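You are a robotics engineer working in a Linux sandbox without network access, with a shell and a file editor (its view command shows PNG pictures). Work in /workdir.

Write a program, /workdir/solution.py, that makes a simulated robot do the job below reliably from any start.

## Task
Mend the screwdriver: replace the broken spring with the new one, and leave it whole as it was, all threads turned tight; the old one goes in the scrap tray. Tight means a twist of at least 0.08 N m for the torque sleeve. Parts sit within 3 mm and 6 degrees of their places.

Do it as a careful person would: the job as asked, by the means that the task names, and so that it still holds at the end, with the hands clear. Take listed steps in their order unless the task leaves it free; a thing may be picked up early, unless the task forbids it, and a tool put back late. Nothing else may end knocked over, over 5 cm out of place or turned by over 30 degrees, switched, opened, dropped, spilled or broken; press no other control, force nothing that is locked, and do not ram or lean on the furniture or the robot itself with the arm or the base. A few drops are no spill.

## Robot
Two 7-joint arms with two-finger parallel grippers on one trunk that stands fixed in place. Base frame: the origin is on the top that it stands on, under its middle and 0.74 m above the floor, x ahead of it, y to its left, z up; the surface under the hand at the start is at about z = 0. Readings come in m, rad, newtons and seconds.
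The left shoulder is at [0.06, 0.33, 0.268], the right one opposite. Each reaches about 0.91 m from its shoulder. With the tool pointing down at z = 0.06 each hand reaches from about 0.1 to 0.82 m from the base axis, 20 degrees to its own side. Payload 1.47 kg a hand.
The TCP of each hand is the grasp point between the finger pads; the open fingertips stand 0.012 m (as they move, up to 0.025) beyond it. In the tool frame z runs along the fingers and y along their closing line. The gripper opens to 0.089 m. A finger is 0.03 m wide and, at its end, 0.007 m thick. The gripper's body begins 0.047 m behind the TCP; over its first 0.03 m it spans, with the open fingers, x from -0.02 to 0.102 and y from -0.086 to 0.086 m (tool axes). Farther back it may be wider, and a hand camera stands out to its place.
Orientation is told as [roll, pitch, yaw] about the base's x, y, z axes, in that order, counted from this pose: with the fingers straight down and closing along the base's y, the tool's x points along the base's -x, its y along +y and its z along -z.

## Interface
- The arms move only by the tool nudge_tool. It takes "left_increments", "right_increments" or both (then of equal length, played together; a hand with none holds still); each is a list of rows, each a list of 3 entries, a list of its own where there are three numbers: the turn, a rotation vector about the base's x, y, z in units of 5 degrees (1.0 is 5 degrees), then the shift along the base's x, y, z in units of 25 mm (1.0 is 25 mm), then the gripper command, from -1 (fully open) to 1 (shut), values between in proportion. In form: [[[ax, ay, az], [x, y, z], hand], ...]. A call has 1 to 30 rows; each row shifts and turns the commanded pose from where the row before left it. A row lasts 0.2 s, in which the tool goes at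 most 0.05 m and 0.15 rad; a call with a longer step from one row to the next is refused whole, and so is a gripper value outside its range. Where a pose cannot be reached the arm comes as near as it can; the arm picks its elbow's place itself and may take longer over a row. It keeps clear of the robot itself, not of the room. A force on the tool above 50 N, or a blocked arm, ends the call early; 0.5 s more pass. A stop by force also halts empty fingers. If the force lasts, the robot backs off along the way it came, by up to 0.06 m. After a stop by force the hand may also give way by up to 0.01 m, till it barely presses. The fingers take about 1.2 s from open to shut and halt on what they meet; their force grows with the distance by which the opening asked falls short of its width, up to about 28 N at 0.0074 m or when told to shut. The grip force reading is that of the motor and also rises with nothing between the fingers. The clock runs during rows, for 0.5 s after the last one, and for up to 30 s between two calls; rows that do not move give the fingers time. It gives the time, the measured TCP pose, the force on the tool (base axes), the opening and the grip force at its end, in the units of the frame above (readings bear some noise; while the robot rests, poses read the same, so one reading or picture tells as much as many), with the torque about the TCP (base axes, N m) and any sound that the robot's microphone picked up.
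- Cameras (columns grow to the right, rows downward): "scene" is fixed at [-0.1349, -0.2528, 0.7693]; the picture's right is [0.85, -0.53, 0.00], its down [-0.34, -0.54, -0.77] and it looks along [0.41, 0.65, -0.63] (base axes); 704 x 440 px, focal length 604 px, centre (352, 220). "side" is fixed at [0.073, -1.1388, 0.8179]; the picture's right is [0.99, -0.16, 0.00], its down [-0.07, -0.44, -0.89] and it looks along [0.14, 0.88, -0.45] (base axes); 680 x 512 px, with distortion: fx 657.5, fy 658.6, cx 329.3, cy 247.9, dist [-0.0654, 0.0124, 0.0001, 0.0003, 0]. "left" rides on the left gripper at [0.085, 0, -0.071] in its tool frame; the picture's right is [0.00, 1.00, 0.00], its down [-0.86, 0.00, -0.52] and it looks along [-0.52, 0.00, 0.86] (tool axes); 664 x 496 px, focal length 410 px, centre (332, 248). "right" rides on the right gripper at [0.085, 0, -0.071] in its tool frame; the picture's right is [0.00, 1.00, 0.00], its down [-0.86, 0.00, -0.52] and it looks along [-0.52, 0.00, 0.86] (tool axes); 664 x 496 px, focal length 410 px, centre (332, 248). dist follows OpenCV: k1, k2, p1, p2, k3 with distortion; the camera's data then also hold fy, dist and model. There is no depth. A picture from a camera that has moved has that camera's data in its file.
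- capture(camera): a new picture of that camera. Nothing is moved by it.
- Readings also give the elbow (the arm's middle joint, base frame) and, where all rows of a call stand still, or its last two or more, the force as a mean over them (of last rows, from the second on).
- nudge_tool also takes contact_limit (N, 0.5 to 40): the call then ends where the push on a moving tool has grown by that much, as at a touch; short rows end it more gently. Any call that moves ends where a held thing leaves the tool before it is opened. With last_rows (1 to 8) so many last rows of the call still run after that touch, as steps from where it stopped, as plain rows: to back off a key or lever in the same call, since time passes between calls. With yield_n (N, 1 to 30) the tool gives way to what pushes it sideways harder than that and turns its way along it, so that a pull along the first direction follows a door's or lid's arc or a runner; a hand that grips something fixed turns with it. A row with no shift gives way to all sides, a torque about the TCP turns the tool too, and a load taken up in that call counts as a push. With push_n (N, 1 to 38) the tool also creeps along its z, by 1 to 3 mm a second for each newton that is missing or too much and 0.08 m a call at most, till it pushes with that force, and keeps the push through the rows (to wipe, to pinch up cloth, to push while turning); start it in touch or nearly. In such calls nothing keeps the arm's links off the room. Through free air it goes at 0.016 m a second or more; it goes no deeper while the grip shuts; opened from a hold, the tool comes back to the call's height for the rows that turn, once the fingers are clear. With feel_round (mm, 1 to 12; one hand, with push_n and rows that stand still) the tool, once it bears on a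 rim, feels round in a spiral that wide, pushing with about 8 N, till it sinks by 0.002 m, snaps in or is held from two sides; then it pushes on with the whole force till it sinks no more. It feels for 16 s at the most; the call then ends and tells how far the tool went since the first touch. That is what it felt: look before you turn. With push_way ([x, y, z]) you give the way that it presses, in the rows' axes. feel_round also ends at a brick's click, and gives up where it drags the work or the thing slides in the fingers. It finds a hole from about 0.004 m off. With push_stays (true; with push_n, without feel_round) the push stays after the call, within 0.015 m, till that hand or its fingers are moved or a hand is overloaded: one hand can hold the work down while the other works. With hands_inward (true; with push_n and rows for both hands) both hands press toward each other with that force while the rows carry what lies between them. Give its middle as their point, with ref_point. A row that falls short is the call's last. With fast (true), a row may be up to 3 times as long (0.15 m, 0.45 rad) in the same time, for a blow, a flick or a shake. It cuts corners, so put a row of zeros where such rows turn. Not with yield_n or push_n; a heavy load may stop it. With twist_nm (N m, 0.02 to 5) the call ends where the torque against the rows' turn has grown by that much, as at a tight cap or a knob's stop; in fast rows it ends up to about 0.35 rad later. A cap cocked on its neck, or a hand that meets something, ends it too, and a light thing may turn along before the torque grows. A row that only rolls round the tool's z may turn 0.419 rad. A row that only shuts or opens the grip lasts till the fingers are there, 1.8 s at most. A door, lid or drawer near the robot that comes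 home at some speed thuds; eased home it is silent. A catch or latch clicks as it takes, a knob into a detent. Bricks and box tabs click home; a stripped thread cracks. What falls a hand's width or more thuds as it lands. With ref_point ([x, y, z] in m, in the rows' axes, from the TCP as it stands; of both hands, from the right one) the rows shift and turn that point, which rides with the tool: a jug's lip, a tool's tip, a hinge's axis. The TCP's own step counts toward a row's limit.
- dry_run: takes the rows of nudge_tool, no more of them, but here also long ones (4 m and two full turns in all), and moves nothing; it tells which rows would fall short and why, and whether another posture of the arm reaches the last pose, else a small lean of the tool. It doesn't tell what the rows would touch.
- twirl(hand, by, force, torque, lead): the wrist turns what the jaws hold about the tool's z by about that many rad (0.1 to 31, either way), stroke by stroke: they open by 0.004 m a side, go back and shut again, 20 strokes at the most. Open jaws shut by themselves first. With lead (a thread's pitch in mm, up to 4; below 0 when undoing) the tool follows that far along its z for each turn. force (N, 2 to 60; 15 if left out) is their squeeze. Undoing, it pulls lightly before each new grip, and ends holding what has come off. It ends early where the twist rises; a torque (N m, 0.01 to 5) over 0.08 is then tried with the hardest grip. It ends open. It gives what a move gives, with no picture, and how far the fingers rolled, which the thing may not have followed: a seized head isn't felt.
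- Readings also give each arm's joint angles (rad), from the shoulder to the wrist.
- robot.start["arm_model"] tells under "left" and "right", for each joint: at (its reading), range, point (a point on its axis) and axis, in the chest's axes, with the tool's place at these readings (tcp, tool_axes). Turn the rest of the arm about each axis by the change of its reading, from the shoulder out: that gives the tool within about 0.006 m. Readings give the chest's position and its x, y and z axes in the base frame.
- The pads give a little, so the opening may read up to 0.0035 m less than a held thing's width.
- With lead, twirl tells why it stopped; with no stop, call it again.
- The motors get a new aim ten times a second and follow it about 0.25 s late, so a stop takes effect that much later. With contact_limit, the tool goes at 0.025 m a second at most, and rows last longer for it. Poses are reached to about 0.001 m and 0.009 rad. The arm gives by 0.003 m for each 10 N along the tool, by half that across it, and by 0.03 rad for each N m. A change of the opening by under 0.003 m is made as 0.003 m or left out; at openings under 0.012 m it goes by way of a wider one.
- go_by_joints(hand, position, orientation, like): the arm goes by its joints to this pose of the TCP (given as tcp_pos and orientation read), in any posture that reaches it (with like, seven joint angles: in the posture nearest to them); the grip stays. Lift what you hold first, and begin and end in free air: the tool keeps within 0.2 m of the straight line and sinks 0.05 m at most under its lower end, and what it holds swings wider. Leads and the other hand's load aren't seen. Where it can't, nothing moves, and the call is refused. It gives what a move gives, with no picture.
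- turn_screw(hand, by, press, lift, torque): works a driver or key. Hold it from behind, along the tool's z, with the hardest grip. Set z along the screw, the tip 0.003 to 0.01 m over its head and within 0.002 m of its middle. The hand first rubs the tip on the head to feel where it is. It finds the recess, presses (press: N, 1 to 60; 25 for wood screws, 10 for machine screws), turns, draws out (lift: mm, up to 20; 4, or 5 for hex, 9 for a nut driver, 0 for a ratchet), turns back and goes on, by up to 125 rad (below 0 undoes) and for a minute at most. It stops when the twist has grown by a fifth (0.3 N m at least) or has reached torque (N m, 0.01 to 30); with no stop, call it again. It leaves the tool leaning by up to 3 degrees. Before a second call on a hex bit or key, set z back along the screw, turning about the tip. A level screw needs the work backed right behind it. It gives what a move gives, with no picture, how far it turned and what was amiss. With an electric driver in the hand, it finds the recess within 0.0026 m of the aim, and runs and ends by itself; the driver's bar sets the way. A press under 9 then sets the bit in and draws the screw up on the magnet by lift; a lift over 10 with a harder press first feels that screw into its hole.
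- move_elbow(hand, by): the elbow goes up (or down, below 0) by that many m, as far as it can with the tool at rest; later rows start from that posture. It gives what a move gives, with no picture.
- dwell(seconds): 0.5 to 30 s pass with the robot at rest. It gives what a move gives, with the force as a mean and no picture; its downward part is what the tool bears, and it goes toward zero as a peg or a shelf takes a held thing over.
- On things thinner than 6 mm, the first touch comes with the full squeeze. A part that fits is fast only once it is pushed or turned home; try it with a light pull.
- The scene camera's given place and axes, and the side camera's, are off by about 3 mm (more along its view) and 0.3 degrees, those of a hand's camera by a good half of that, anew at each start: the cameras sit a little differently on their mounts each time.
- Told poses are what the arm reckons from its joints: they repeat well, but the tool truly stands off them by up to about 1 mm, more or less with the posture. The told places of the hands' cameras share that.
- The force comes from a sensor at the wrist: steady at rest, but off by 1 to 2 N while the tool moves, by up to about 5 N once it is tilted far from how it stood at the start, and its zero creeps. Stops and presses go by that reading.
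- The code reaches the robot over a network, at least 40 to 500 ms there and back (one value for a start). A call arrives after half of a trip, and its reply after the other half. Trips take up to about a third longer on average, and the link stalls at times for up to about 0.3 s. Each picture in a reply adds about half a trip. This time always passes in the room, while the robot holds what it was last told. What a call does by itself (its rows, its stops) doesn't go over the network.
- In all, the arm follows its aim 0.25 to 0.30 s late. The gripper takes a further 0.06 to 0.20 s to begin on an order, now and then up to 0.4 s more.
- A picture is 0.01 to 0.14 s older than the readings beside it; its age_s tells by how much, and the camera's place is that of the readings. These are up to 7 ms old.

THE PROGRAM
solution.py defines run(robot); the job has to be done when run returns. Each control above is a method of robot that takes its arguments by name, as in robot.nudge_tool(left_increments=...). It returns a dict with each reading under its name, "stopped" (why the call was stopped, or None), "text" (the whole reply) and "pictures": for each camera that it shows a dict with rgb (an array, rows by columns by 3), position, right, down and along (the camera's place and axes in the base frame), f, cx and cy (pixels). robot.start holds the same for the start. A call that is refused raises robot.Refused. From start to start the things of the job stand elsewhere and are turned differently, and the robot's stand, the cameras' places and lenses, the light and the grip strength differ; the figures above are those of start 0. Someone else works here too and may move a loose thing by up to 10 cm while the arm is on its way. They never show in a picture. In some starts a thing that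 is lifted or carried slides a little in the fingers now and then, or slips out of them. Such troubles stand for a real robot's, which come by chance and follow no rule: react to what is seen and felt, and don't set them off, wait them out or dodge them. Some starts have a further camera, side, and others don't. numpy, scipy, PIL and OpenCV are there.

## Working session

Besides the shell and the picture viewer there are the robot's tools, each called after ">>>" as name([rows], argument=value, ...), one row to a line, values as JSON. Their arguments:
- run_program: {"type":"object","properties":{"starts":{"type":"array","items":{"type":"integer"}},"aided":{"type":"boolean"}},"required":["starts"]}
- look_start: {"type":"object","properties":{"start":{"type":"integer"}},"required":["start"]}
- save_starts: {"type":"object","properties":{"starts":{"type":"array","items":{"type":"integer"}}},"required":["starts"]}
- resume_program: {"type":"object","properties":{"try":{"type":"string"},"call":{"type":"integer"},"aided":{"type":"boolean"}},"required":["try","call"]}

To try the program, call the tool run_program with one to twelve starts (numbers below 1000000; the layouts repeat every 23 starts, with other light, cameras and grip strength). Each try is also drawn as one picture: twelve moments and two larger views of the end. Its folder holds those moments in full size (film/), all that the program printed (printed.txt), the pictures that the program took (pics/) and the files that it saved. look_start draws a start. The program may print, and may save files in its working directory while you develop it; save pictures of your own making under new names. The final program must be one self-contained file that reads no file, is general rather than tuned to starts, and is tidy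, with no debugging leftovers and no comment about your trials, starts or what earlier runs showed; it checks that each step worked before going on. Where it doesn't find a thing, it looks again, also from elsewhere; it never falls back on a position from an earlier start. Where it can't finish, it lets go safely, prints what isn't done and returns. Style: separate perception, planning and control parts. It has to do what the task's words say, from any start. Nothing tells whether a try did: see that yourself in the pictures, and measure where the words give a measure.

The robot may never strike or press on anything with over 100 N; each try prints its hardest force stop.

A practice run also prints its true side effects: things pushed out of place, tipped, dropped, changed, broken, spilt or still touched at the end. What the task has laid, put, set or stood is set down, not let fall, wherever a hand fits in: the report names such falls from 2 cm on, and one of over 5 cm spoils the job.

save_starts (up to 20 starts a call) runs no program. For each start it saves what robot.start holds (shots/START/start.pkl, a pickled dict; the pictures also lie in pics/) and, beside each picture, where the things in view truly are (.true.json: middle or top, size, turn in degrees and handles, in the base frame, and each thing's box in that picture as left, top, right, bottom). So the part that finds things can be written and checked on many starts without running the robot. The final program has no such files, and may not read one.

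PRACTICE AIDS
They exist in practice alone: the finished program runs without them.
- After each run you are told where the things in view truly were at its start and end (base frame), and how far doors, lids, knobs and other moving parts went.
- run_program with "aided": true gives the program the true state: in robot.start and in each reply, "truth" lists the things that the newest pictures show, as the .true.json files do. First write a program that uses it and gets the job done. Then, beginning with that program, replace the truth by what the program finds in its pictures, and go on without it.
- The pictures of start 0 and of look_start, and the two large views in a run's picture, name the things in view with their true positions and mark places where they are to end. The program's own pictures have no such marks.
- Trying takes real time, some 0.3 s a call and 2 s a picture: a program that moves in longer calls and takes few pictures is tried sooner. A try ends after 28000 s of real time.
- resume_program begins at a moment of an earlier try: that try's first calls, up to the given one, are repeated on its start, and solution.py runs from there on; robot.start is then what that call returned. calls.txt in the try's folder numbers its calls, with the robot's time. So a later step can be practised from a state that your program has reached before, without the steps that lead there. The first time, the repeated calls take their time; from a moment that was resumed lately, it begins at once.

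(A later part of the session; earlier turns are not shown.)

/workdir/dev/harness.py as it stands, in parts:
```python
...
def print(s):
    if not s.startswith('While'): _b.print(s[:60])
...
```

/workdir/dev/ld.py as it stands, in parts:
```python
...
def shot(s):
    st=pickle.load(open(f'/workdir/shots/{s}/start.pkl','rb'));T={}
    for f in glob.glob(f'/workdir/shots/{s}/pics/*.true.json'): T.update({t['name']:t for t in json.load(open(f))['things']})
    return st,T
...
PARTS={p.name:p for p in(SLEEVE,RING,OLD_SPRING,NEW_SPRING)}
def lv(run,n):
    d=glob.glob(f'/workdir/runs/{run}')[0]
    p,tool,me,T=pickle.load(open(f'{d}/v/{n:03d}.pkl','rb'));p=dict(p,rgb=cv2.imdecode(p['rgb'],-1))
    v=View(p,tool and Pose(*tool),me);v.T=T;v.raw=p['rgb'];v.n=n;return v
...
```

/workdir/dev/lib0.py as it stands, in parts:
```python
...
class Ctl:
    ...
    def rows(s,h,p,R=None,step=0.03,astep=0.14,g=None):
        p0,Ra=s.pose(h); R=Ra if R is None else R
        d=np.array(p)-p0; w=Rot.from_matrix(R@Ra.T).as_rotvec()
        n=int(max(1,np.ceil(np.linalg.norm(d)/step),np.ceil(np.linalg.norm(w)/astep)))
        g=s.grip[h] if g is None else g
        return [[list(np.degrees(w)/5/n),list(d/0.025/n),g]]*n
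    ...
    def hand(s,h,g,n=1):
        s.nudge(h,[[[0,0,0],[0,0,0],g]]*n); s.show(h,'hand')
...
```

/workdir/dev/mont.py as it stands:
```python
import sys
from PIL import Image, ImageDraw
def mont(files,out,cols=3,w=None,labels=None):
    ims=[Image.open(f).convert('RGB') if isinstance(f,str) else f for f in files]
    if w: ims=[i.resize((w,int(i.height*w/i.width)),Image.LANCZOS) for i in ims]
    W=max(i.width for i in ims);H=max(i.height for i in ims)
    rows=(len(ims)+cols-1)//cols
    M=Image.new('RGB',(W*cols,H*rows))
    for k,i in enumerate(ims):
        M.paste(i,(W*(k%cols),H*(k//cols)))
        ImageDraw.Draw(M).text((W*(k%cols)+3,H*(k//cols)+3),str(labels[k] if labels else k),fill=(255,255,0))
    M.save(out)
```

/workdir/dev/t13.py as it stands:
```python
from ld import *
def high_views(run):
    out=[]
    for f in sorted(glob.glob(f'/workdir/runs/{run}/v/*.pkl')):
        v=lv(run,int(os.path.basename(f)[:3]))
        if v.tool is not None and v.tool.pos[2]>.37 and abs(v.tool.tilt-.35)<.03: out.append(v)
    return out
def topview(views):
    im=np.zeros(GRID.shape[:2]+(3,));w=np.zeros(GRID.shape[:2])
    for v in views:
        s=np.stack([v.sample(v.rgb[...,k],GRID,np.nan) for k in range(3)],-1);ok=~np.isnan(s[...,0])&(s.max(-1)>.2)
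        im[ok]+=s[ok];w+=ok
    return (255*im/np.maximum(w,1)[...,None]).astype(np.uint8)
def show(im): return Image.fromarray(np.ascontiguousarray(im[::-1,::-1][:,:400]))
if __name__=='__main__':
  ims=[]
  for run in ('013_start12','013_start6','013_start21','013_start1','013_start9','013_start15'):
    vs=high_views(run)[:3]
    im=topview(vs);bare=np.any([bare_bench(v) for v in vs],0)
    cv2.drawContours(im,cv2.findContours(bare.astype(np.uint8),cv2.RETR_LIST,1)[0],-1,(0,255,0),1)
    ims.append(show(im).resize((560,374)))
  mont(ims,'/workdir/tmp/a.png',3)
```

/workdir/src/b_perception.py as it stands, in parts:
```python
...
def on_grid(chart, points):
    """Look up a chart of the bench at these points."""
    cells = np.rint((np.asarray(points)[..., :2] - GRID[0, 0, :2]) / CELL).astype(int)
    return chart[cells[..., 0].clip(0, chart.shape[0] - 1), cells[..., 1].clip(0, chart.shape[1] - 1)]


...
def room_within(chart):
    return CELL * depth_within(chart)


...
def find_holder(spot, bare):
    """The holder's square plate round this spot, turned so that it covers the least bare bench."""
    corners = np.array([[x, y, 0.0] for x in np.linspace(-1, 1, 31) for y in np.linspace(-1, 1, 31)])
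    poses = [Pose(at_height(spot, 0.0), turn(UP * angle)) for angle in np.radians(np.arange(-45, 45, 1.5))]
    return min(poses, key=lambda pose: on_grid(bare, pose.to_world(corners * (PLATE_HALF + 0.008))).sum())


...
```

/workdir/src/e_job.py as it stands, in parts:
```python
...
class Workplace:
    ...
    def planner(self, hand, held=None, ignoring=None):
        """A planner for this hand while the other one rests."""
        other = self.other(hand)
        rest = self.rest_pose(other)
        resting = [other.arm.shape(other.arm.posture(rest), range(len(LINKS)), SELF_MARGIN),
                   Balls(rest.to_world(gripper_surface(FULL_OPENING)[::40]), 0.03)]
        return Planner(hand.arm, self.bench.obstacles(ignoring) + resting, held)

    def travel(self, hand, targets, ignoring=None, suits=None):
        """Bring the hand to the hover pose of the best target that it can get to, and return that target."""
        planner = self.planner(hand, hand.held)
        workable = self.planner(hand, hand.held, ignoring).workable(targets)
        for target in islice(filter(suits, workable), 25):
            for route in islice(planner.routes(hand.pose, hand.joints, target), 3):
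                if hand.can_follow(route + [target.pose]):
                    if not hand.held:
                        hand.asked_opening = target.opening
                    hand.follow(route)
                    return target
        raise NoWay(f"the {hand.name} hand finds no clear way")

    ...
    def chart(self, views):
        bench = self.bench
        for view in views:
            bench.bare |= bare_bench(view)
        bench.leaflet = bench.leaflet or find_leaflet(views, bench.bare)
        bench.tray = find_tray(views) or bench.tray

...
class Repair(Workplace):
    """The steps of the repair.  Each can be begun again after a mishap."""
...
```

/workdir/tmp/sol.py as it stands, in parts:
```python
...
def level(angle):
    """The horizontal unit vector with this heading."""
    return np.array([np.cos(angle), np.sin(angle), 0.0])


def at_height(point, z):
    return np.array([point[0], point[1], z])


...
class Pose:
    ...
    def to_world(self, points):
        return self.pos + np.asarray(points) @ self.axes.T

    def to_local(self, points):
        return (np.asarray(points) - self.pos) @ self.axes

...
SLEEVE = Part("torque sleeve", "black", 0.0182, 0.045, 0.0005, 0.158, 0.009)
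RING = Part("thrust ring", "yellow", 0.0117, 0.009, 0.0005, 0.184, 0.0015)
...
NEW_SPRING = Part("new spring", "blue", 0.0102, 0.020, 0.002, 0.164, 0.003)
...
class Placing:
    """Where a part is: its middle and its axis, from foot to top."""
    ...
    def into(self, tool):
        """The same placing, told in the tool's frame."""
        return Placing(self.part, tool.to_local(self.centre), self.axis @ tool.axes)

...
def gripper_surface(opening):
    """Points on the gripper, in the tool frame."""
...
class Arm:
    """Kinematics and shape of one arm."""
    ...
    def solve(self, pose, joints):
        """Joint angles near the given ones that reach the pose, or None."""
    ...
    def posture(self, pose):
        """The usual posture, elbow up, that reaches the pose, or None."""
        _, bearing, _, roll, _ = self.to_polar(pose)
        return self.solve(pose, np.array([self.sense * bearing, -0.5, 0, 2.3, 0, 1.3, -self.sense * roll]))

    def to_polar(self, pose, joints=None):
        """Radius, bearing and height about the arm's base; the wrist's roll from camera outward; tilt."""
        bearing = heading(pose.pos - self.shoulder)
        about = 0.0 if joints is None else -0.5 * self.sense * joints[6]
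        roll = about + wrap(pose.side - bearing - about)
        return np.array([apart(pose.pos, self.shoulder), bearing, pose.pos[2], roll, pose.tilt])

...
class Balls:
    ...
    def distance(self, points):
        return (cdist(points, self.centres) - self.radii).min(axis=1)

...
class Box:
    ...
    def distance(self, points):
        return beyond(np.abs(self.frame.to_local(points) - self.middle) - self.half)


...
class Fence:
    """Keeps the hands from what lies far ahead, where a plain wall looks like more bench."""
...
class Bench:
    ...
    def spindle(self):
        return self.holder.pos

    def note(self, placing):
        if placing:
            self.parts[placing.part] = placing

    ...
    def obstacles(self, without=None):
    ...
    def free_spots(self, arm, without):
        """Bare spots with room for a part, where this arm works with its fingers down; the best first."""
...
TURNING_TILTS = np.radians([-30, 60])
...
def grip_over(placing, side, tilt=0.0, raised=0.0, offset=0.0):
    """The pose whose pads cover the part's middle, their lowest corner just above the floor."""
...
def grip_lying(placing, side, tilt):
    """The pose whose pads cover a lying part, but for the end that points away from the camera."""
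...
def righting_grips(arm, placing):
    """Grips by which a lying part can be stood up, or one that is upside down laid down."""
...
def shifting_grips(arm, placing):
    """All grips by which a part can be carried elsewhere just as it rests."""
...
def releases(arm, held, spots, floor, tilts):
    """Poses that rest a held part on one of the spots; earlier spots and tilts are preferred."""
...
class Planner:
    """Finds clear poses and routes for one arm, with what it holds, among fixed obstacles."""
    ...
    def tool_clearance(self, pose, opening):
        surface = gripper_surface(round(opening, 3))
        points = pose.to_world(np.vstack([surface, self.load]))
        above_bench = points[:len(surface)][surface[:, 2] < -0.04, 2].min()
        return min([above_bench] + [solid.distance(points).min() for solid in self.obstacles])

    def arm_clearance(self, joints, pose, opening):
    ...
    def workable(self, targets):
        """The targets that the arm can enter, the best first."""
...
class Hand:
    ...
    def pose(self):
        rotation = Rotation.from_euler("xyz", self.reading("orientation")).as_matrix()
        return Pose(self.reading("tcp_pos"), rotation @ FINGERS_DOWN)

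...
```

>>> run_program(starts=[12,10,21,6,8,1,11,13,16,19], aided=true)

```text
start 12: the program ran to its end; ended at 137 s after 69 calls; force stops 0; side effects: none; picture: runs/015_start12/film.png
truly, at the start (base frame, m): new spring middle [0.22, 0.42, 0.01], turned 73.0 degrees; torque sleeve middle [0.2, 0.36, 0.174], turned -90.0 degrees; scrap tray top [0.18, 0.52, 0.004], turned -90.0 degrees; channel chart middle [0.541, -0.285, 0.133], turned -90.0 degrees; ageing supply middle [0.33, -0.285, 0.038], turned -90.0 degrees; pink and blue fan jig middle [0.349, -0.507, 0.031], turned -90.0 degrees; purple and green fan jig middle [0.349, -0.063, 0.031], turned -90.0 degrees; wide red plug middle [0.202, -0.193, 0.005], turned -90.0 degrees
truly, at the end (base frame, m): new spring middle [0.32, 0.193, 0.013], turned -62.0 degrees; torque sleeve middle [0.2, 0.36, 0.174], turned -90.0 degrees; scrap tray top [0.18, 0.52, 0.004], turned -90.0 degrees; ageing supply middle [0.33, -0.285, 0.038], turned -90.0 degrees; channel chart middle [0.541, -0.285, 0.133], turned -90.0 degrees; purple and green fan jig middle [0.349, -0.063, 0.031], turned -90.0 degrees; scrap tray middle [0.18, 0.52, 0.015], turned -90.0 degrees; wide red plug middle [0.202, -0.193, 0.005], turned -90.0 degrees; narrow white plug middle [0.201, -0.106, 0.005], turned -90.0 degrees
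Not done: lay the new spring ready; unscrew the torque sleev

start 10: the program ran to its end; ended at 525 s after 287 calls; force stops 0; side effects: none; picture: runs/015_start10/film.png
truly, at the start (base frame, m): new spring middle [0.239, 0.262, 0.01], turned 84.0 degrees; torque sleeve middle [0.2, 0.36, 0.174], turned -90.0 degrees; scrap tray top [0.18, 0.52, 0.004], turned -90.0 degrees; purple and green fan jig middle [0.349, -0.063, 0.031], turned -90.0 degrees; clutch leaflet middle [0.4, 0.27, 0.133], turned -96.0 degrees; wide white plug middle [0.202, -0.059, 0.005], turned -90.0 degrees; scrap tray middle [0.18, 0.52, 0.015], turned -90.0 degrees; narrow white plug middle [0.201, -0.107, 0.005], turned -90.0 degrees; channel chart middle [0.541, -0.285, 0.133], turned -90.0 degrees
truly, at the end (base frame, m): new spring middle [0.201, 0.36, 0.174], turned 155.0 degrees; thrust ring middle [0.279, 0.061, 0.011], turned 26.0 degrees; torque sleeve middle [0.224, 0.161, 0.023], turned -142.0 degrees; broken spring middle [0.182, 0.523, 0.014], turned -49.0 degrees; scrap tray top [0.18, 0.52, 0.004], turned -90.0 degrees; ageing supply middle [0.33, -0.285, 0.038], turned -90.0 degrees; channel chart middle [0.541, -0.285, 0.133], turned -90.0 degrees; purple and green fan jig middle [0.349, -0.063, 0.031], turned -90.0 degrees; scrap tray middle [0.18, 0.52, 0.015], turned -90.0 degrees; wide red plug middle [0.202, -0.194, 0.005], turned -90.0 degrees; narrow white plug middle [0.201, -0.107, 0.005], turned -90.0 degrees
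Not done: fit the thrust ring; fit the torque sleeve; tighte

start 21: the program ran to its end; ended at 701 s after 388 calls; force stops 0; side effects: none; picture: runs/015_start21/film.png
truly, at the start (base frame, m): new spring middle [0.22, 0.175, 0.01], turned -88.0 degrees; torque sleeve middle [0.2, 0.36, 0.174], turned -90.0 degrees; scrap tray top [0.18, 0.52, 0.004], turned -90.0 degrees; purple and green fan jig middle [0.349, -0.063, 0.031], turned -90.0 degrees; scrap tray middle [0.18, 0.52, 0.015], turned -90.0 degrees
truly, at the end (base frame, m): new spring middle [0.2, 0.361, 0.174], turned -10.0 degrees; thrust ring middle [0.2, 0.36, 0.189], turned -60.0 degrees; torque sleeve middle [0.2, 0.36, 0.174], turned -65.0 degrees; broken spring middle [0.179, 0.52, 0.014], turned -62.0 degrees; scrap tray top [0.18, 0.52, 0.004], turned -90.0 degrees; ageing supply middle [0.33, -0.285, 0.038], turned -90.0 degrees; channel chart middle [0.541, -0.285, 0.133], turned -90.0 degrees; purple and green fan jig middle [0.349, -0.063, 0.031], turned -90.0 degrees; scrap tray middle [0.18, 0.52, 0.015], turned -90.0 degrees; wide red plug middle [0.202, -0.193, 0.005], turned -90.0 degrees; narrow white plug middle [0.201, -0.106, 0.005], turned -90.0 degrees
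The screwdriver is mended.

start 6: the program ran to its end; ended at 797 s after 396 calls; force stops 0; side effects: cl old was dropped, not set down; picture: runs/015_start6/film.png
truly, at the start (base frame, m): new spring middle [0.158, 0.249, 0.01], turned 8.0 degrees; torque sleeve middle [0.2, 0.31, 0.174], turned -90.0 degrees; scrap tray top [0.18, 0.47, 0.004], turned -90.0 degrees; clutch leaflet middle [0.452, 0.214, 0.133], turned -86.0 degrees; purple and green fan jig middle [0.349, -0.113, 0.031], turned -90.0 degrees
truly, at the end (base frame, m): new spring middle [0.201, 0.309, 0.174], turned 68.0 degrees; thrust ring middle [0.2, 0.31, 0.189], turned -85.0 degrees; torque sleeve middle [0.2, 0.31, 0.174], turned -115.0 degrees; broken spring middle [0.133, 0.348, 0.01], turned -40.0 degrees; scrap tray top [0.18, 0.47, 0.004], turned -90.0 degrees; purple and green fan jig middle [0.349, -0.113, 0.031], turned -90.0 degrees; ageing supply middle [0.33, -0.335, 0.038], turned -90.0 degrees; channel chart middle [0.541, -0.335, 0.133], turned -90.0 degrees; narrow white plug middle [0.201, -0.157, 0.005], turned -90.0 degrees; wide red plug middle [0.202, -0.244, 0.005], turned -90.0 degrees; wide white plug middle [0.202, -0.109, 0.005], turned -90.0 degrees
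Not done: put the broken spring in the scrap tray.

start 8: the program ran to its end; ended at 658 s after 349 calls; force stops 0; side effects: none; picture: runs/015_start8/film.png
truly, at the start (base frame, m): new spring middle [0.054, 0.215, 0.01], turned -34.0 degrees; torque sleeve middle [0.2, 0.31, 0.174], turned -90.0 degrees; scrap tray top [0.18, 0.47, 0.004], turned -90.0 degrees; purple and green fan jig middle [0.349, -0.113, 0.031], turned -90.0 degrees; cordless screwdriver middle [0.2, 0.31, 0.114], turned -90.0 degrees; wide white plug middle [0.202, -0.109, 0.005], turned -90.0 degrees; narrow white plug middle [0.201, -0.157, 0.005], turned -90.0 degrees; scrap tray middle [0.18, 0.47, 0.015], turned -90.0 degrees
truly, at the end (base frame, m): new spring middle [0.2, 0.311, 0.174], turned 87.0 degrees; thrust ring middle [0.2, 0.309, 0.189], turned -99.0 degrees; torque sleeve middle [0.2, 0.31, 0.174], turned -86.0 degrees; broken spring middle [0.178, 0.469, 0.014], turned -39.0 degrees; scrap tray top [0.18, 0.47, 0.004], turned -90.0 degrees; purple and green fan jig middle [0.349, -0.113, 0.031], turned -90.0 degrees; ageing supply middle [0.33, -0.335, 0.038], turned -90.0 degrees; channel chart middle [0.541, -0.335, 0.133], turned -90.0 degrees; narrow white plug middle [0.201, -0.157, 0.005], turned -90.0 degrees; wide red plug middle [0.202, -0.244, 0.005], turned -90.0 degrees; wide white plug middle [0.202, -0.109, 0.005], turned -90.0 degrees
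The screwdriver is mended.

start 1: the program ran to its end; ended at 1553 s after 735 calls; force stops 0; side effects: none; picture: runs/015_start1/film.png
truly, at the start (base frame, m): new spring middle [0.053, 0.18, 0.01], turned -43.0 degrees; torque sleeve middle [0.2, 0.31, 0.174], turned -90.0 degrees; scrap tray top [0.18, 0.47, 0.004], turned -90.0 degrees; purple and green fan jig middle [0.349, -0.113, 0.031], turned -90.0 degrees; clutch leaflet middle [0.44, 0.293, 0.133], turned -94.0 degrees; scrap tray middle [0.18, 0.47, 0.015], turned -90.0 degrees
truly, at the end (base frame, m): new spring middle [0.083, 0.283, 0.01], turned -148.0 degrees; thrust ring middle [0.166, 0.02, 0.005], turned -144.0 degrees; torque sleeve middle [0.223, 0.161, 0.023], turned -128.0 degrees; broken spring middle [0.179, 0.471, 0.014], turned -37.0 degrees; scrap tray top [0.18, 0.47, 0.004], turned -90.0 degrees; purple and green fan jig middle [0.349, -0.113, 0.031], turned -90.0 degrees; ageing supply middle [0.33, -0.335, 0.038], turned -90.0 degrees; channel chart middle [0.541, -0.335, 0.133], turned -90.0 degrees; narrow white plug middle [0.201, -0.156, 0.005], turned -90.0 degrees; wide red plug middle [0.202, -0.243, 0.005], turned -90.0 degrees; wide white plug middle [0.202, -0.109, 0.005], turned -90.0 degrees
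Not done: fit the new spring; fit the thrust ring; fit the t

start 11: the program ran to its end; ended at 663 s after 371 calls; force stops 0; side effects: none; picture: runs/015_start11/film.png
truly, at the start (base frame, m): new spring middle [0.164, 0.23, 0.01], turned -17.0 degrees; torque sleeve middle [0.2, 0.31, 0.174], turned -90.0 degrees; scrap tray top [0.18, 0.47, 0.004], turned -90.0 degrees; clutch leaflet middle [0.397, 0.201, 0.133], turned -93.0 degrees; purple and green fan jig middle [0.349, -0.113, 0.031], turned -90.0 degrees; wide white plug middle [0.202, -0.109, 0.005], turned -90.0 degrees; cordless screwdriver middle [0.2, 0.31, 0.114], turned -90.0 degrees
truly, at the end (base frame, m): new spring middle [0.2, 0.309, 0.174], turned 67.0 degrees; thrust ring middle [0.2, 0.31, 0.189], turned -81.0 degrees; torque sleeve middle [0.14, 0.112, 0.023], turned 109.0 degrees; broken spring middle [0.179, 0.467, 0.014], turned -38.0 degrees; scrap tray top [0.18, 0.47, 0.004], turned -90.0 degrees; purple and green fan jig middle [0.349, -0.113, 0.031], turned -90.0 degrees; ageing supply middle [0.33, -0.335, 0.038], turned -90.0 degrees; channel chart middle [0.541, -0.335, 0.133], turned -90.0 degrees; narrow white plug middle [0.201, -0.156, 0.005], turned -90.0 degrees; wide red plug middle [0.202, -0.243, 0.005], turned -90.0 degrees; wide white plug middle [0.202, -0.109, 0.005], turned -90.0 degrees
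Not done: fit the torque sleeve; tighten the torque sleeve.

start 13: the program ran to its end; ended at 748 s after 369 calls; force stops 0; side effects: cl old was dropped, not set down; picture: runs/015_start13/film.png
truly, at the start (base frame, m): new spring middle [0.201, 0.164, 0.01], turned 138.0 degrees; torque sleeve middle [0.2, 0.31, 0.174], turned -90.0 degrees; scrap tray top [0.18, 0.47, 0.004], turned -90.0 degrees; clutch leaflet middle [0.43, 0.282, 0.133], turned -106.0 degrees; purple and green fan jig middle [0.349, -0.113, 0.031], turned -90.0 degrees; cordless screwdriver middle [0.2, 0.31, 0.114], turned -90.0 degrees
truly, at the end (base frame, m): new spring middle [0.199, 0.31, 0.174], turned 178.0 degrees; thrust ring middle [0.2, 0.31, 0.189], turned -68.0 degrees; torque sleeve middle [0.2, 0.31, 0.174], turned -118.0 degrees; broken spring middle [0.104, 0.399, 0.01], turned -86.0 degrees; scrap tray top [0.18, 0.47, 0.004], turned -90.0 degrees; purple and green fan jig middle [0.349, -0.113, 0.031], turned -90.0 degrees; ageing supply middle [0.33, -0.335, 0.038], turned -90.0 degrees; channel chart middle [0.541, -0.335, 0.133], turned -90.0 degrees; narrow white plug middle [0.201, -0.156, 0.005], turned -90.0 degrees; wide red plug middle [0.202, -0.243, 0.005], turned -90.0 degrees; wide white plug middle [0.202, -0.109, 0.005], turned -90.0 degrees
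Not done: put the broken spring in the scrap tray.

start 16: the program ran to its end; ended at 578 s after 291 calls; force stops 0; side effects: none; picture: runs/015_start16/film.png
truly, at the start (base frame, m): new spring middle [0.041, 0.199, 0.01], turned 143.0 degrees; torque sleeve middle [0.2, 0.31, 0.174], turned -90.0 degrees; scrap tray top [0.18, 0.47, 0.004], turned -90.0 degrees; purple and green fan jig middle [0.349, -0.113, 0.031], turned -90.0 degrees; clutch leaflet middle [0.456, 0.281, 0.133], turned -87.0 degrees; wide white plug middle [0.202, -0.109, 0.005], turned -90.0 degrees; cordless screwdriver middle [0.2, 0.31, 0.114], turned -90.0 degrees; scrap tray middle [0.18, 0.47, 0.015], turned -90.0 degrees
truly, at the end (base frame, m): new spring middle [0.2, 0.311, 0.174], turned -154.0 degrees; torque sleeve middle [0.2, 0.31, 0.174], turned -56.0 degrees; broken spring middle [0.179, 0.47, 0.014], turned -46.0 degrees; scrap tray top [0.18, 0.47, 0.004], turned -90.0 degrees; purple and green fan jig middle [0.349, -0.113, 0.031], turned -90.0 degrees; ageing supply middle [0.33, -0.335, 0.038], turned -90.0 degrees; channel chart middle [0.541, -0.335, 0.133], turned -90.0 degrees; narrow white plug middle [0.201, -0.156, 0.005], turned -90.0 degrees; wide red plug middle [0.202, -0.243, 0.005], turned -90.0 degrees; wide white plug middle [0.202, -0.109, 0.005], turned -90.0 degrees
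The screwdriver is mended.

start 19: the program ran to its end; ended at 682 s after 367 calls; force stops 0; side effects: none; picture: runs/015_start19/film.png
truly, at the start (base frame, m): new spring middle [0.213, 0.205, 0.01], turned 132.0 degrees; torque sleeve middle [0.2, 0.31, 0.174], turned -90.0 degrees; scrap tray top [0.18, 0.47, 0.004], turned -90.0 degrees; clutch leaflet middle [0.421, 0.278, 0.133], turned -85.0 degrees; purple and green fan jig middle [0.349, -0.113, 0.031], turned -90.0 degrees; cordless screwdriver middle [0.2, 0.31, 0.114], turned -90.0 degrees
truly, at the end (base frame, m): new spring middle [0.199, 0.309, 0.174], turned 166.0 degrees; torque sleeve middle [0.2, 0.31, 0.174], turned -99.0 degrees; broken spring middle [0.178, 0.47, 0.014], turned -45.0 degrees; scrap tray top [0.18, 0.47, 0.004], turned -90.0 degrees; purple and green fan jig middle [0.349, -0.113, 0.031], turned -90.0 degrees; ageing supply middle [0.33, -0.335, 0.038], turned -90.0 degrees; channel chart middle [0.541, -0.335, 0.133], turned -90.0 degrees; narrow white plug middle [0.201, -0.157, 0.005], turned -90.0 degrees; wide red plug middle [0.202, -0.244, 0.005], turned -90.0 degrees; wide white plug middle [0.202, -0.109, 0.005], turned -90.0 degrees
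The screwdriver is mended.
```

```bash
cd /workdir/dev && python3 rec.py '015*' | sed -E 's/ slipped out of the fing?e?r?s?/ SLIP/; s/ hand finds no clear way/ NOWAY/' | awk '{k=$0} !(k in s){print} {s[k]=1}' | cut -c1-150 | head -120
```

```text
015_start1 | | RE | | | | | inj 
   #180 new spring SLIP @l(208,225,271) OV 85,289L6.2 x x 
   #205 left NOWAY @l(211,267,298) 83,288L3.6 94,294L9.4 x OV x x x x x x x x x x x x x x x x x x x x x x x 
   #263 left NOWAY @l(211,272,297) 82,288L3.5 x x x x x x x x x x x x 
   #278 new spring is nowhere to be seen @l(396,605,101) OV 93,294L7.8 x x 
   #303 left NOWAY @l(211,267,297) 81,289L3.4 92,293L8.8 x x x x x x x x x x x x OV x x x x x x x x x x x x x x x x x x x x x x x 
   #379 left NOWAY @l(211,272,298) 81,286L3.5 x x x x x x x x x x x x 
   #394 new spring is nowhere to be seen @l(399,604,101) OV 93,294L7.8 x x 
   #418 left NOWAY @l(212,267,298) 81,290L4.2 93,294L8.6 x x x x x x x x x x x x OV x x x x x x x x x x x x x x x x x x x x x x x x x x x x x x x 
   #508 left NOWAY @l(12,173,298) 81,287L3.4 x 
   #508 new spring is nowhere to be seen @l(12,173,298) OV x 
   #528 left NOWAY @l(12,174,298) 81,287L3.4 x x x x x x x x x x x x OV x x x x x x x x x x 92,293L7.5 79,286U5.7 89,283U7.3 
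   #589 left NOWAY @l(211,272,297) 81,287L3.4 96,294L8.6 78,286U7.8 x x x x x x x x x x x x x x x x x x x x 
   #619 new spring is nowhere to be seen @l(104,604,161) OV 92,294L7.7 78,286U6.1 88,284U7.2 
   #643 left NOWAY @l(211,267,297) 81,291L4.4 98,291L8.2 78,286U7.9 x x x x x x x x x x x OV x x x x x x x x x x 79,287U5.4 93,294L7.9 82,278L8.6 
   #703 left NOWAY @l(-4,168,198) 81,287L3.5 78,286U7.2 93,294L8.7 x x x x x x x x x x x x x x x x x x x x 
   #732 new spring is nowhere to be seen @l(390,623,101) |
015_start10 | | RE | | inj 
   #119 torque sleeve SLIP @l(200,360,271) 
   #127 torque sleeve sticks on the spindle @l(201,360,191) 225,161U0.1 | 191,29U0.1 | inj 
   #177 broken spring SLIP @l(201,359,272) | 
   #201 new spring is not in the fingers @l(144,109,27) OV 237,93U0.1 inj 
   #236 new spring SLIP @l(201,360,233) | 
   #264 thrust ring SLIP @l(191,29,243) OV 279,60L0.1 RE 
   #284 her hand can get at the thrust ring @l(262,10,155) RE 
   #284 her hand can get at the thrust ring @l(262,10,155) |
015_start11 | | RE | | inj 
   #127 torque sleeve SLIP @l(224,159,94) OV 181,225D0.3 | 231,141U0.1 | inj 
   #175 broken spring SLIP @l(201,310,242) | inj 
   #206 new spring SLIP @l(201,310,252) | inj 
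   #237 thrust ring SLIP @l(201,309,252) | RE 
   #261 left NOWAY @l(201,197,101) 140,110D0.1 RE 
   #280 left NOWAY @l(159,82,102) inj 141,111D0.2 RE 
   #299 left NOWAY @l(152,79,101) 140,110D0.2 RE 
   #318 left NOWAY @l(159,82,102) 139,112D0.2 RE 
   #337 left NOWAY @l(159,85,101) 139,110D0.1 RE 
   #356 left NOWAY @l(158,82,101) | 140,110D0.2
015_start12 | | RE inj 
   #46 new spring SLIP @l(149,84,95) OV 322,194L0.3 RE 
   #66 her hand can get at the new spring @l(245,142,143) RE 
   #66 her hand can get at the new spring @l(245,142,143) |
015_start13 | | | | | | inj 
   #143 broken spring SLIP @l(192,476,147) OV 104,398U0.6 RE 
   #168 her hand can get at the broken spring @l(200,309,272) RE 
   #169 her hand can get at the broken spring @l(200,309,272) RE 
   #170 her hand can get at the broken spring @l(200,309,272) RE 
   #171 her hand can get at the broken spring @l(200,309,272) RE 
   #172 her hand can get at the broken spring @l(200,309,272) | | inj 
   #205 thrust ring SLIP @l(200,308,251) | 
   #225 torque sleeve is not where it was @l(125,102,92) OV 186,160U0.2 RE inj 
   #259 torque sleeve SLIP @l(152,108,35) OV x x x x x x x x x x x x x x x x x x x x 151,109U0.2 | |
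015_start16 | | RE | | inj | inj 
   #141 thrust ring SLIP @l(200,310,227) 187,25U0.1 | | | inj 
   #208 thrust ring SLIP @l(200,310,271) | | |
015_start19 | | RE | | inj | inj 
   #145 thrust ring SLIP @l(191,25,86) OV 190,24U0.1 | | inj 
   #193 new spring SLIP @l(198,310,271) OV 222,218L0.2 RE 117,-33U0.2 RE 153,114U0.1 | | inj 
   #301 torque sleeve SLIP @l(198,310,251) 
   #310 torque sleeve sticks on the spindle @l(198,310,191) | |
015_start21 | | | | inj 
   #103 torque sleeve SLIP @l(154,104,93) OV x x x x x x x x x x x x x x x x x x x x 153,102U0.3 | inj 
   #163 thrust ring SLIP @l(199,360,262) 248,81U0.1 | | inj 
   #210 new spring SLIP @l(218,174,271) OV 217,174U0.2 | 
   #256 thrust ring is not in the fingers @l(249,81,26) OV 308,60U0.2 inj 
   #293 thrust ring SLIP @l(199,359,224) | inj 
   #323 torque sleeve SLIP @l(199,360,250) 
   #332 torque sleeve sticks on the spindle @l(198,361,191) | |
015_start6 | | RE inj 
   #44 new spring SLIP @l(199,135,73) OV 197,116U0.2 | | inj 
   #135 torque sleeve SLIP @l(200,310,271) 
   #143 torque sleeve sticks on the spindle @l(201,311,191) 254,197U0.3 | inj 
   #172 thrust ring SLIP @l(184,22,86) OV 184,23U0.1 | inj 
   #204 broken spring SLIP @l(191,477,92) OV 134,348L0.3 RE 
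   #230 her hand can get at the broken spring @l(200,310,271) RE 
   #231 her hand can get at the broken spring @l(200,310,271) RE 
   #232 her hand can get at the broken spring @l(200,310,271) RE 
   #233 her hand can get at the broken spring @l(200,310,271) RE 
   #234 her hand can get at the broken spring @l(200,310,271) | inj 
   #248 new spring SLIP @l(200,310,233) | inj 
   #280 thrust ring does not come to rest on i @l(200,310,205) 124,105U0.2 | inj 
   #325 torque sleeve SLIP @l(201,310,251) 
   #334 torque sleeve sticks on the spindle @l(201,311,191) | |
015_start8 | | RE inj | | | inj 
   #139 thrust ring SLIP @l(200,309,271) 186,25U0.1 | inj 
   #167 broken spring SLIP @l(200,310,271) | inj 
   #196 new spring SLIP @l(200,309,252) | inj 
   #223 thrust ring SLIP @l(213,65,271) OV 193,30U0.2 | inj 
   #272 torque sleeve SLIP @l(214,153,271) OV 214,150U0.3 | |
```

```bash
cd /workdir && dev/lg 015_start10 119 134 150 | sed -E 's/ q \[[^]]*\]//' | grep -v travel | cut -c1-130;  dev/lg 015_start21 323 340 150 | sed -E 's/ q \[[^]]*\]//' | grep -E '\] l '| cut -c1-130
```

```text
[119 226.0] l 2 (200.5,360.3,271.3) s0.21 t-.00 F [-.43,.22,-.53] Mz .0 g .0449 
[119 226.0] !! MISHAP in fetch the torque sleeve slipped out of the fingers
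[119 226.0] >> tidy_hands []
[119 226.0] >> take_off [torque sleeve]
[120 227.4] l 2 (200.5,360.3,271.2) s0.21 t-.00 F [-.42,.23,-.54] Mz .01 g .0568 
[121 227.4] capture left [(new sp,[.142,.11,.01],0),(torque,[.2,.36,.18],0)]
[121 227.4] confirm_part -> torque sleeve (202.1,359.9,180.5) doubt [.38] err (2.1,-.1,.5)
[121 227.4] >> fetch [torque sleeve]
[122 230.6] l 12 (201.6,360.4,211.8) s0.21 t0.00 F [.0,.1,-.7] Mz -.01 g .0568 
[123 232.2] l 5 (202.2,360.2,191.3) s0.21 t0.00 F [-.1,.1,-.7] Mz .0 g .0568 
[124 233.8] l 2 (202.2,360.2,191.4) s0.21 t-.00 F [-.24,-.14,-.4] Mz .0 g .0357 
[124 233.8] grip -> torque sleeve (-.7,-.0,10.9) ax[-.0,-.0,-1.0]
[125 234.9] l 17 (201.9,360.1,191.6) s0.21 t-.00 F [.3,-.1,-.5] Mz -.01 g .0357 STOP touch
[126 235.7] l 1 (201.9,360.1,191.3) s0.21 t-.00 F [.6,.1,-.6] Mz -.01 g .0357 
[127 236.9] l 2 (201.9,360.1,191.3) s0.21 t-.00 F [.21,-.11,-.56] Mz -.01 g .0456 
[127 236.9] !! MISHAP in fetch the torque sleeve sticks on the spindle
[127 236.9] >> tidy_hands []
[128 240.9] l 17 (201.7,359.9,270.6) s0.21 t-.00 F [.2,.2,-.9] Mz .0 g .0456 
[128 240.9] >> take_off [torque sleeve]
[129 242.3] l 2 (201.8,359.9,270.6) s0.21 t-.00 F [.16,.17,-.89] Mz .0 g .0568 
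[130 242.3] capture left [(new sp,[.142,.11,.01],0),(thrust,[.201,.36,.189],0),(torque,[.2,.36,.18],0)]
[130 242.3] confirm_part -> torque sleeve (201.8,359.9,180.5) doubt [.39] err (1.8,-.1,.5)
[130 242.3] >> fetch [torque sleeve]
[131 245.5] l 12 (201.8,360.1,212.1) s0.21 t-.00 F [-.1,.2,-.9] Mz -.01 g .0568 
[132 247.1] l 5 (201.3,359.7,190.9) s0.21 t0.01 F [-.3,.2,-.6] Mz .01 g .0568 
[133 248.9] l 2 (201.2,359.8,190.8) s0.21 t0.01 F [-.18,.18,-.5] Mz .0 g .0357 
[133 248.9] grip -> torque sleeve (.3,-.0,10.3) ax[.01,.0,-1.0]
[134 253.0] l 17 (200.6,359.6,272.8) s0.20 t-.00 F [.1,.4,-.8] Mz -.01 g .0357 
[134 253.0] >> set_down [left]
[323 576.4] l 2 (199.8,360.8,250.6) s0.22 t-.01 F [.36,-.14,.05] Mz .0 g .0452 
[324 578.0] l 5 (199.8,360.9,271.8) s0.22 t-.01 F [.2,.0,-.1] Mz .0 g .0452 
[325 579.2] l 2 (199.8,360.9,271.8) s0.22 t-.01 F [.15,.0,-.11] Mz .0 g .0559 
[327 582.5] l 13 (199.9,360.7,211.3) s0.22 t0.00 F [.1,.1,.2] Mz .0 g .0559 
[328 584.1] l 5 (199.4,361.1,191.1) s0.22 t0.00 F [.1,-.1,.3] Mz .0 g .0559 
[329 585.7] l 2 (199.5,361.0,191.3) s0.22 t0.00 F [.23,-.64,.53] Mz .01 g .0351 
[330 586.7] l 17 (199.5,360.7,191.6) s0.22 t0.00 F [.6,-1.0,.2] Mz .0 g .0351 STOP touch
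[331 587.5] l 1 (198.9,361.0,191.1) s0.21 t0.00 F [1.0,-1.0,.4] Mz .0 g .0351 
[332 588.6] l 2 (198.9,361.0,191.1) s0.21 t0.00 F [.36,-.37,.34] Mz .0 g .0455 
[333 592.6] l 17 (198.4,361.1,272.4) s0.21 t0.00 F [.1,-.2,-.1] Mz .0 g .0455 
[334 594.2] l 2 (198.4,361.1,272.3) s0.21 t0.00 F [.01,-.12,-.15] Mz .0 g .0564 
[336 597.5] l 13 (199.8,360.6,211.5) s0.22 t0.00 F [.0,.1,.2] Mz .0 g .0564 
[337 599.1] l 5 (199.9,360.9,191.6) s0.22 t-.01 F [.0,-.1,.2] Mz .0 g .0564 
[338 600.7] l 2 (199.8,360.6,191.4) s0.22 t-.01 F [.23,-.52,.57] Mz .0 g .0348 
[339 604.7] l 17 (199.3,360.9,271.1) s0.22 t0.00 F [.1,.1,-.2] Mz -.01 g .0348 
```

```bash
cd /workdir/dev && cat > t17.py <<'E'
from ld import *
from t13 import high_views,topview,show
def rebuild(run,n):
    s=int(run.split('start')[1])%23;st,T=shot(s);arms={k:Arm(st,k) for k in('left','right')}
    class R: start=st
    w=Repair(R);b=w.bench
    vs=[v for v in high_views(run) if v.n<=n]
    w.chart(vs[:3]);b.holder=find_holder(at_height(T['torque sleeve']['centre'],0),b.bare);w.chart(vs[3:])
    for kind,ns,name,rest,res in pickle.load(open(f'/workdir/runs/{run}/percep.pkl','rb')):
        if res and max(ns)<=n: b.note(Placing(PARTS[name],*res))
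    return w,vs
def why(w,hand,targets,ignoring=None,held=None,k=4):
    P=w.planner(hand,held,ignoring);rows=[]
    for t in targets:
        pts=t.pose.to_world(np.vstack([gripper_surface(round(t.opening,3)),P.load]))
        d=[s.distance(pts).min() for s in P.obstacles];c=P.tool_clearance(t.pose,t.opening)
        rows.append((c,int(np.argmin(d)),t))
    rows.sort(key=lambda r:-r[0])
    for c,i,t in rows[:k]:
        q=hand.arm.posture(t.hover);q2=None if q is None else hand.arm.solve(t.pose,q)
        print(' ',hand.name,round(c,4),i,type(P.obstacles[i]).__name__,hand.arm.to_polar(t.pose).round(2),'hover' if q is None else 'ik' if q2 is None else round(P.arm_clearance(q2,t.pose,t.opening),4))
if __name__=='__main__':
  ims=[]
  for run,n,part in (('015_start10',284,RING),('015_start12',66,NEW_SPRING)):
    w,vs=rebuild(run,n);p=w.bench.parts[part];print(run,p.centre,p.axis,w.bench.leaflet.pos,w.bench.leaflet.to_local(p.centre))
    for h in (w.worker,w.helper): why(w,h,shifting_grips(h.arm,p),part)
    ims.append(Image.fromarray(lv(run,n).raw))
  mont(ims,'../tmp/a.png',2)
E
python3 t17.py
```

```text
015_start10 [0.28  0.061 0.012] [ 0.441 -0.897  0.   ] [0.305 0.28  0.   ] [-0.    -0.221  0.012]
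  left -0.003 16 Clutter [ 0.35 -0.91  0.03  1.37  0.14] 0.0734
  left -0.003 16 Clutter [ 0.35 -0.91  0.03  1.37  0.14] 0.0734
  left -0.003 16 Clutter [ 0.35 -0.89  0.03  1.35  0.26] 0.0671
  left -0.003 16 Clutter [ 0.35 -0.91  0.03  1.37  0.26] 0.0678
  right -0.003 16 Clutter [ 0.44  1.07  0.03 -0.61  0.14] 0.0732
  right -0.003 16 Clutter [ 0.44  1.07  0.03 -0.61  0.14] 0.0732
  right -0.003 16 Clutter [ 0.45  1.06  0.03 -0.6   0.26] 0.0671
  right -0.003 16 Clutter [ 0.44  1.07  0.03 -0.61  0.26] 0.0679
015_start12 [0.322 0.194 0.01 ] [0.868 0.496 0.   ] [0.254 0.397 0.   ] [ 0.065 -0.204  0.01 ]
  left -0.0283 13 Box [ 0.29 -0.53  0.03 -2.1  -0.38] 0.0461
  left -0.0289 13 Box [ 0.29 -0.54  0.03  1.06  1.01] 0.0274
  left -0.0302 13 Box [ 0.3  -0.49  0.03 -0.56 -0.38] 0.0114
  left -0.0302 13 Box [ 0.3  -0.49  0.04 -0.56 -0.38] 0.0128
  right -0.0283 13 Box [ 0.57  1.12  0.03  2.54 -0.38] 0.06
  right -0.0289 13 Box [ 0.57  1.13  0.03 -0.61  1.01] 0.0273
  right -0.0302 13 Box [ 0.58  1.1   0.03 -2.15 -0.38] 0.0116
  right -0.0302 13 Box [ 0.58  1.1   0.04 -2.15 -0.38] 0.0129
```

View /workdir/tmp/a.png

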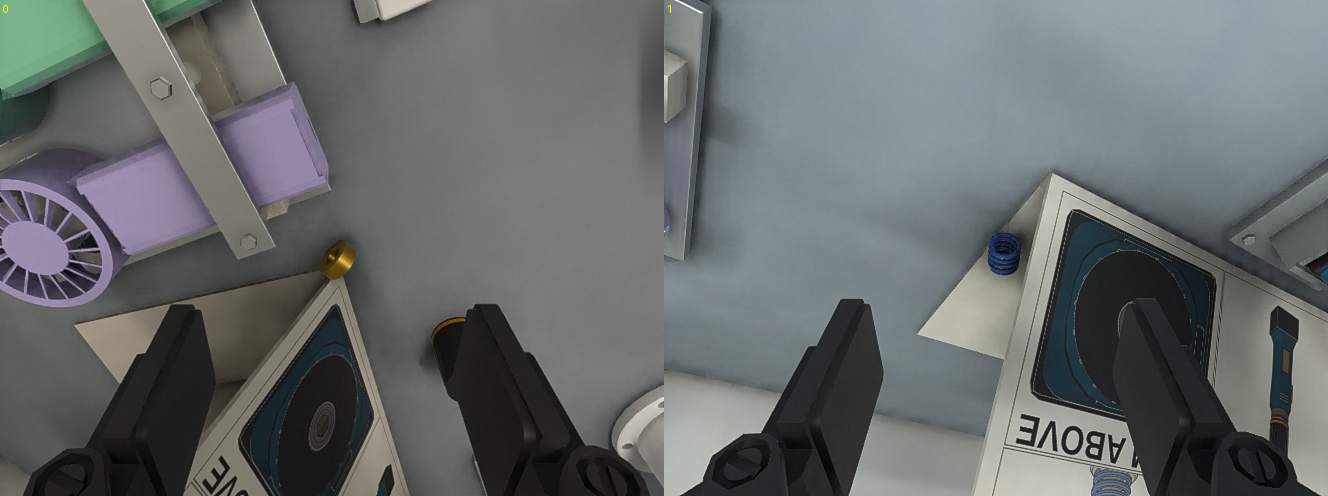

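```bash
cd /workdir; dev/lg 015_start11 252 264 150 | grep -v capture | sed -E 's/ F \[[^]]*\]//' | cut -c1-140; dev/lg 015_start19 212 262 150 | grep -E 'travel|grip|feel|recogn|>> re' | cut -c1-140;  dev/lg 015_start21 103 150 | grep likely;  dev/lg 015_start13 259 300 | grep likely; cd dev; python3 - <<'E'
from t17 import *
w,vs=rebuild('015_start11',280);p=w.bench.parts[SLEEVE];h=w.worker;print(p.centre,p.axis)
for tilt in TURNING_TILTS:
    held=p.into(grip_over(p,-1.2,tilt,.012));spots=w.bench.free_spots(h.arm,SLEEVE)
    T=releases(h.arm,held,spots,0,[TURNING_TILTS.sum()-tilt]);print(tilt,np.array(spots)[:,:2].round(2).tolist())
    why(w,h,T,SLEEVE,held,2)
    print(' grip');why(w,h,[t for t in righting_grips(h.arm,p) if abs(t.pose.tilt-tilt)<.01],SLEEVE,None,2)
E
```

```text
[252 428.3] l 3 (201.2,309.3,271.7) s-.14 t-.01 Mz .0 g .032 q [.2,-1.3,-.0,2.7,-.0,1.7,.0] 
[253 429.7] l 2 (201.2,309.2,271.7) s-.14 t-.01 Mz .0 g .0433 q [.2,-1.3,-.0,2.7,-.0,1.7,.0] 
[254 429.7] confirm_part -> thrust ring (201.0,309.4,188.5) doubt [.48] err (1.0,-.6,-.5)
[254 429.7] >> persist [fit the torque sleeve]
[254 429.7] >> tidy_hands []
[254 429.7] >> fit [torque sleeve]
[254 429.7] >> fetch [torque sleeve]
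[254 429.7] >> rearrange []
[254 429.7] >> pick_up [left]
[256 435.0] l 20 (201.4,197.7,101.1) s-.97 t-.53 Mz .04 g .0562 q [.5,-.3,.3,2.7,.0,1.2,-.2] 
[256 435.0] travel -> polar [.16,-.72,.05,-.26,-.52]
[257 435.0] confirm_part -> torque sleeve (183.6,225.3,22.5) ax[.0,.0,-1.0] doubt [.57] err (2.6,-1.7,-.5)
[258 437.3] l 8 (191.5,213.7,66.8) s-.97 t-.53 Mz .04 g .0562 q [.5,-.3,.3,2.8,-.0,1.1,-.2] 
[259 438.6] l 4 (186.3,221.5,50.0) s-.97 t-.53 Mz .03 g .0562 q [.5,-.2,.3,2.9,-.0,1.0,-.2] 
[260 440.4] l 2 (186.1,221.4,50.0) s-.97 t-.53 Mz .04 g .0359 q [.5,-.2,.3,2.9,-.0,1.0,-.2] 
[260 440.4] grip -> torque sleeve (9.8,-.0,26.1) ax[.5,.0,.87]
[261 441.6] l 3 (201.0,197.6,101.8) s-.97 t-.52 Mz .04 g .0359 q [.5,-.3,.3,2.7,.0,1.2,-.2] 
[261 441.6] >> set_down [left]
[261 441.6] !! MISHAP in travel the left hand finds no clear way
[261 441.6] >> tidy_hands []
[261 441.6] >> set_down [left]
[263 453.7] l 7 (151.7,76.5,102.0) s-1.22 t-.52 Mz .07 g .0359 q [.7,-.0,.5,2.5,.0,1.2,-.0] 
[263 453.7] travel -> polar [.24,-1.22,.05,.0,-.52]
[264 453.7] looks_vacant -> True
[212 389.8] recognise_part -> new spring (222.6,218.6,10.2) ax[-.6,.8,.0] doubt [1.06,.22] err (-1.4,-.4,.2) D=.22
[212 389.8] >> rearrange []
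[214 393.7] travel -> polar [.21,-.62,.03,-.3,-.26]
[218 399.6] grip -> new spring (-8.7,.0,22.5) ax[-.97,.0,.26]
[222 411.1] travel -> polar [.36,-1.38,.03,-1.08,1.05]
[225 416.4] feel_down -> (.2)
[230 427.1] travel -> polar [.38,-1.4,.1,.51,.0]
[231 427.1] recognise_part -> new spring (117.3,-33.3,10.0) doubt [.26,.76] err (-1.7,-.3,.0) D=.25
[231 427.1] >> rearrange []
[233 433.7] travel -> polar [.37,-1.41,.03,1.56,-.38]
[237 439.6] grip -> new spring (5.4,-.0,21.4) ax[-.38,-.0,-.93]
[240 445.6] travel -> polar [.24,-1.15,.03,.0,-.38]
[244 451.9] feel_down -> (-.5)
[249 458.8] travel -> polar [.24,-1.2,.1,-1.0,.0]
[250 458.8] recognise_part -> new spring (153.3,114.2,10.0) doubt [.17,.93] D=.17
[252 463.3] travel -> polar [.24,-1.16,.03,.0,.0]
[256 469.2] grip -> new spring (.3,-.0,16.9) ax[-.0,.0,-1.0]
[259 475.7] travel -> polar [.14,-.14,.27,-.0,.0]
[117 215.8] likely_spots -> [(209.0,394.0),(323.0,4.0),(161.0,109.0),(311.0,544.0)]
[274 539.7] likely_spots -> [(212.0,340.0),(122.0,394.0),(158.0,112.0),(29.0,64.0)]
[0.141 0.11  0.022] [ 0.  0. -1.]
-0.5235987755982988 [[0.11, 0.1], [0.14, 0.11], [0.17, 0.12], [0.13, 0.08], [0.2, 0.14], [0.16, 0.09], [0.22, 0.16], [0.19, 0.1], [0.13, 0.05], [0.16, 0.06], [0.19, 0.07], [0.22, 0.12]]
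  left 0.0104 0 Post [ 0.24 -1.31  0.02  0.    1.05] hover
  left 0.0104 6 Post [ 0.21 -1.32  0.02 -0.3   1.05] hover
 grip
  left 0.0525 13 Box [ 0.23 -1.2   0.05  1.55 -0.52] 0.0526
  left 0.0525 13 Box [ 0.23 -1.2   0.05  1.55 -0.52] 0.0526
1.0471975511965976 [[0.11, 0.1], [0.14, 0.11], [0.17, 0.12], [0.13, 0.08], [0.2, 0.14], [0.16, 0.09], [0.22, 0.16], [0.19, 0.1], [0.13, 0.05], [0.16, 0.06], [0.19, 0.07], [0.22, 0.12]]
  left 0.0297 0 Post [ 0.25 -1.27  0.03  0.96 -0.52] 0.0945
  left 0.0297 0 Post [ 0.24 -1.26  0.03  1.21 -0.52] 0.0927
 grip
  left 0.0342 15 Clutter [ 0.24 -1.2   0.05 -2.64  1.05] hover
  left 0.0342 15 Clutter [ 0.24 -1.2   0.05 -2.64  1.05] hover
```

```bash
cd /workdir/dev; cat > t18.py <<'E'
from t17 import *
w,vs=rebuild(sys.argv[1],30);b=w.bench;b.parts={}
p=Placing(SLEEVE,np.array([.2,.1,.0182]),X);held=p.into(grip_lying(p,0,np.radians(-25)))
if len(sys.argv)>2:
  P=Planner(w.worker.arm,[Fence()],held)
  for r in (.16,.2,.24,.28,.32,.36,.4):
    sp=at_height(w.worker.arm.shoulder+r*level(-1.1),0)
    print(r,''.join('#' if any(P.workable([t])) else '.' for t in releases(w.worker.arm,held,[sp],0,[np.radians(60)])))
Ps=[w.planner(h,held) for h in (w.worker,w.helper)]
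room=room_within(b.bare);dy=b.spindle[1]-.31
for x in np.arange(.3,.05,-.04):
    row=''
    for y in np.arange(.24,-.09,-.04)+dy:
        sp=np.array([x,y,0])
        if on_grid(room,sp)<.03: row+='  -  ';continue
        row+=' '+''.join(f"{len(list(P.workable(releases(P.arm,held,[sp],0,[np.radians(60)])))):2d}" for P in Ps)
    print(round(x,2),row)
E
python3 t18.py 015_start11 1 > ../tmp/o1 & python3 t18.py 015_start10 > ../tmp/o2; wait; cat ../tmp/o1 ../tmp/o2
```

```text
0.16 .......................
0.2 .......#.......#.......
0.24 ..##...#.......#...##..
0.28 #########......########
0.32 #########......########
0.36 #########.....#########
0.4 ###########...#########
0.3   -    -    -    -    -    -    -    -    -  
0.26   -    0 0  1 1  2 1  0 0  0 0  -    -    -  
0.22   -    1 1  2 2  2 1  2 0  2 0  0 1  0 3  -  
0.18   -    -    1 2  0 1  2 1  2 1  1 1  0 2  -  
0.14   -    -    0 2  0 3  1 3  3 2  1 3  2 2  -  
0.1   0 1  0 3  0 4  0 4  -    -    -    0 0  -  
0.06   -    0 1  0 3  -    -    -    -    -    -  
0.3   -    -    -    -    -    -    -    -    -  
0.26   -    -    0 0  2 1  -    -    -    -    -  
0.22   -    -    1 0  0 0  1 1  1 0  1 0  0 0  -  
0.18   -    0 1  0 1  1 1  0 0  1 2  2 1  0 0  -  
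0.14   -    0 2  0 1  0 1  0 2  1 3  2 2  2 2  -  
0.1   -    -    0 3  0 4  0 5  1 2  -    -    -  
0.06   -    -    0 1  0 3  1 4  -    -    -    -  
```

```bash
cd /workdir/dev; sed -i 's/np.radians(60)/np.radians(45)/g' t18.py;  python3 t18.py 015_start11 1 > ../tmp/o1 & python3 t18.py 015_start10 > ../tmp/o2; wait; cat ../tmp/o1 ../tmp/o2
```

```text
0.16 ..#####.........#####..
0.2 ..#####.........#####..
0.24 .#######........######.
0.28 .#######.......#######.
0.32 .########......#######.
0.36 #########.....#########
0.4 ##########....#########
0.3   -    -    -    -    -    -    -    -    -  
0.26   -    4 5  5 5  3 2  3 2  1 1  -    -    -  
0.22   -    5 6  6 5  6 8  7 7  4 2  3 4  2 3  -  
0.18   -    -    6 7  810  710  7 7  8 6  2 1  -  
0.14   -    -    4 6  5 7  6 9  7 8  9 9  7 7  -  
0.1   0 0  3 3  5 5  5 5  -    -    -    3 3  -  
0.06   -    3 1  4 3  -    -    -    -    -    -  
0.3   -    -    -    -    -    -    -    -    -  
0.26   -    -    3 5  4 4  -    -    -    -    -  
0.22   -    -    8 6  5 3  7 3  5 2  3 0  1 1  -  
0.18   -    5 8  6 7  6 7  8 9  7 8  5 3  3 1  -  
0.14   -    3 4  4 6  5 7  5 7  7 9  7 8  6 7  -  
0.1   -    -    4 3  5 5  5 6  5 5  -    -    -  
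0.06   -    -    3 0  5 3  2 3  -    -    -    -  
```

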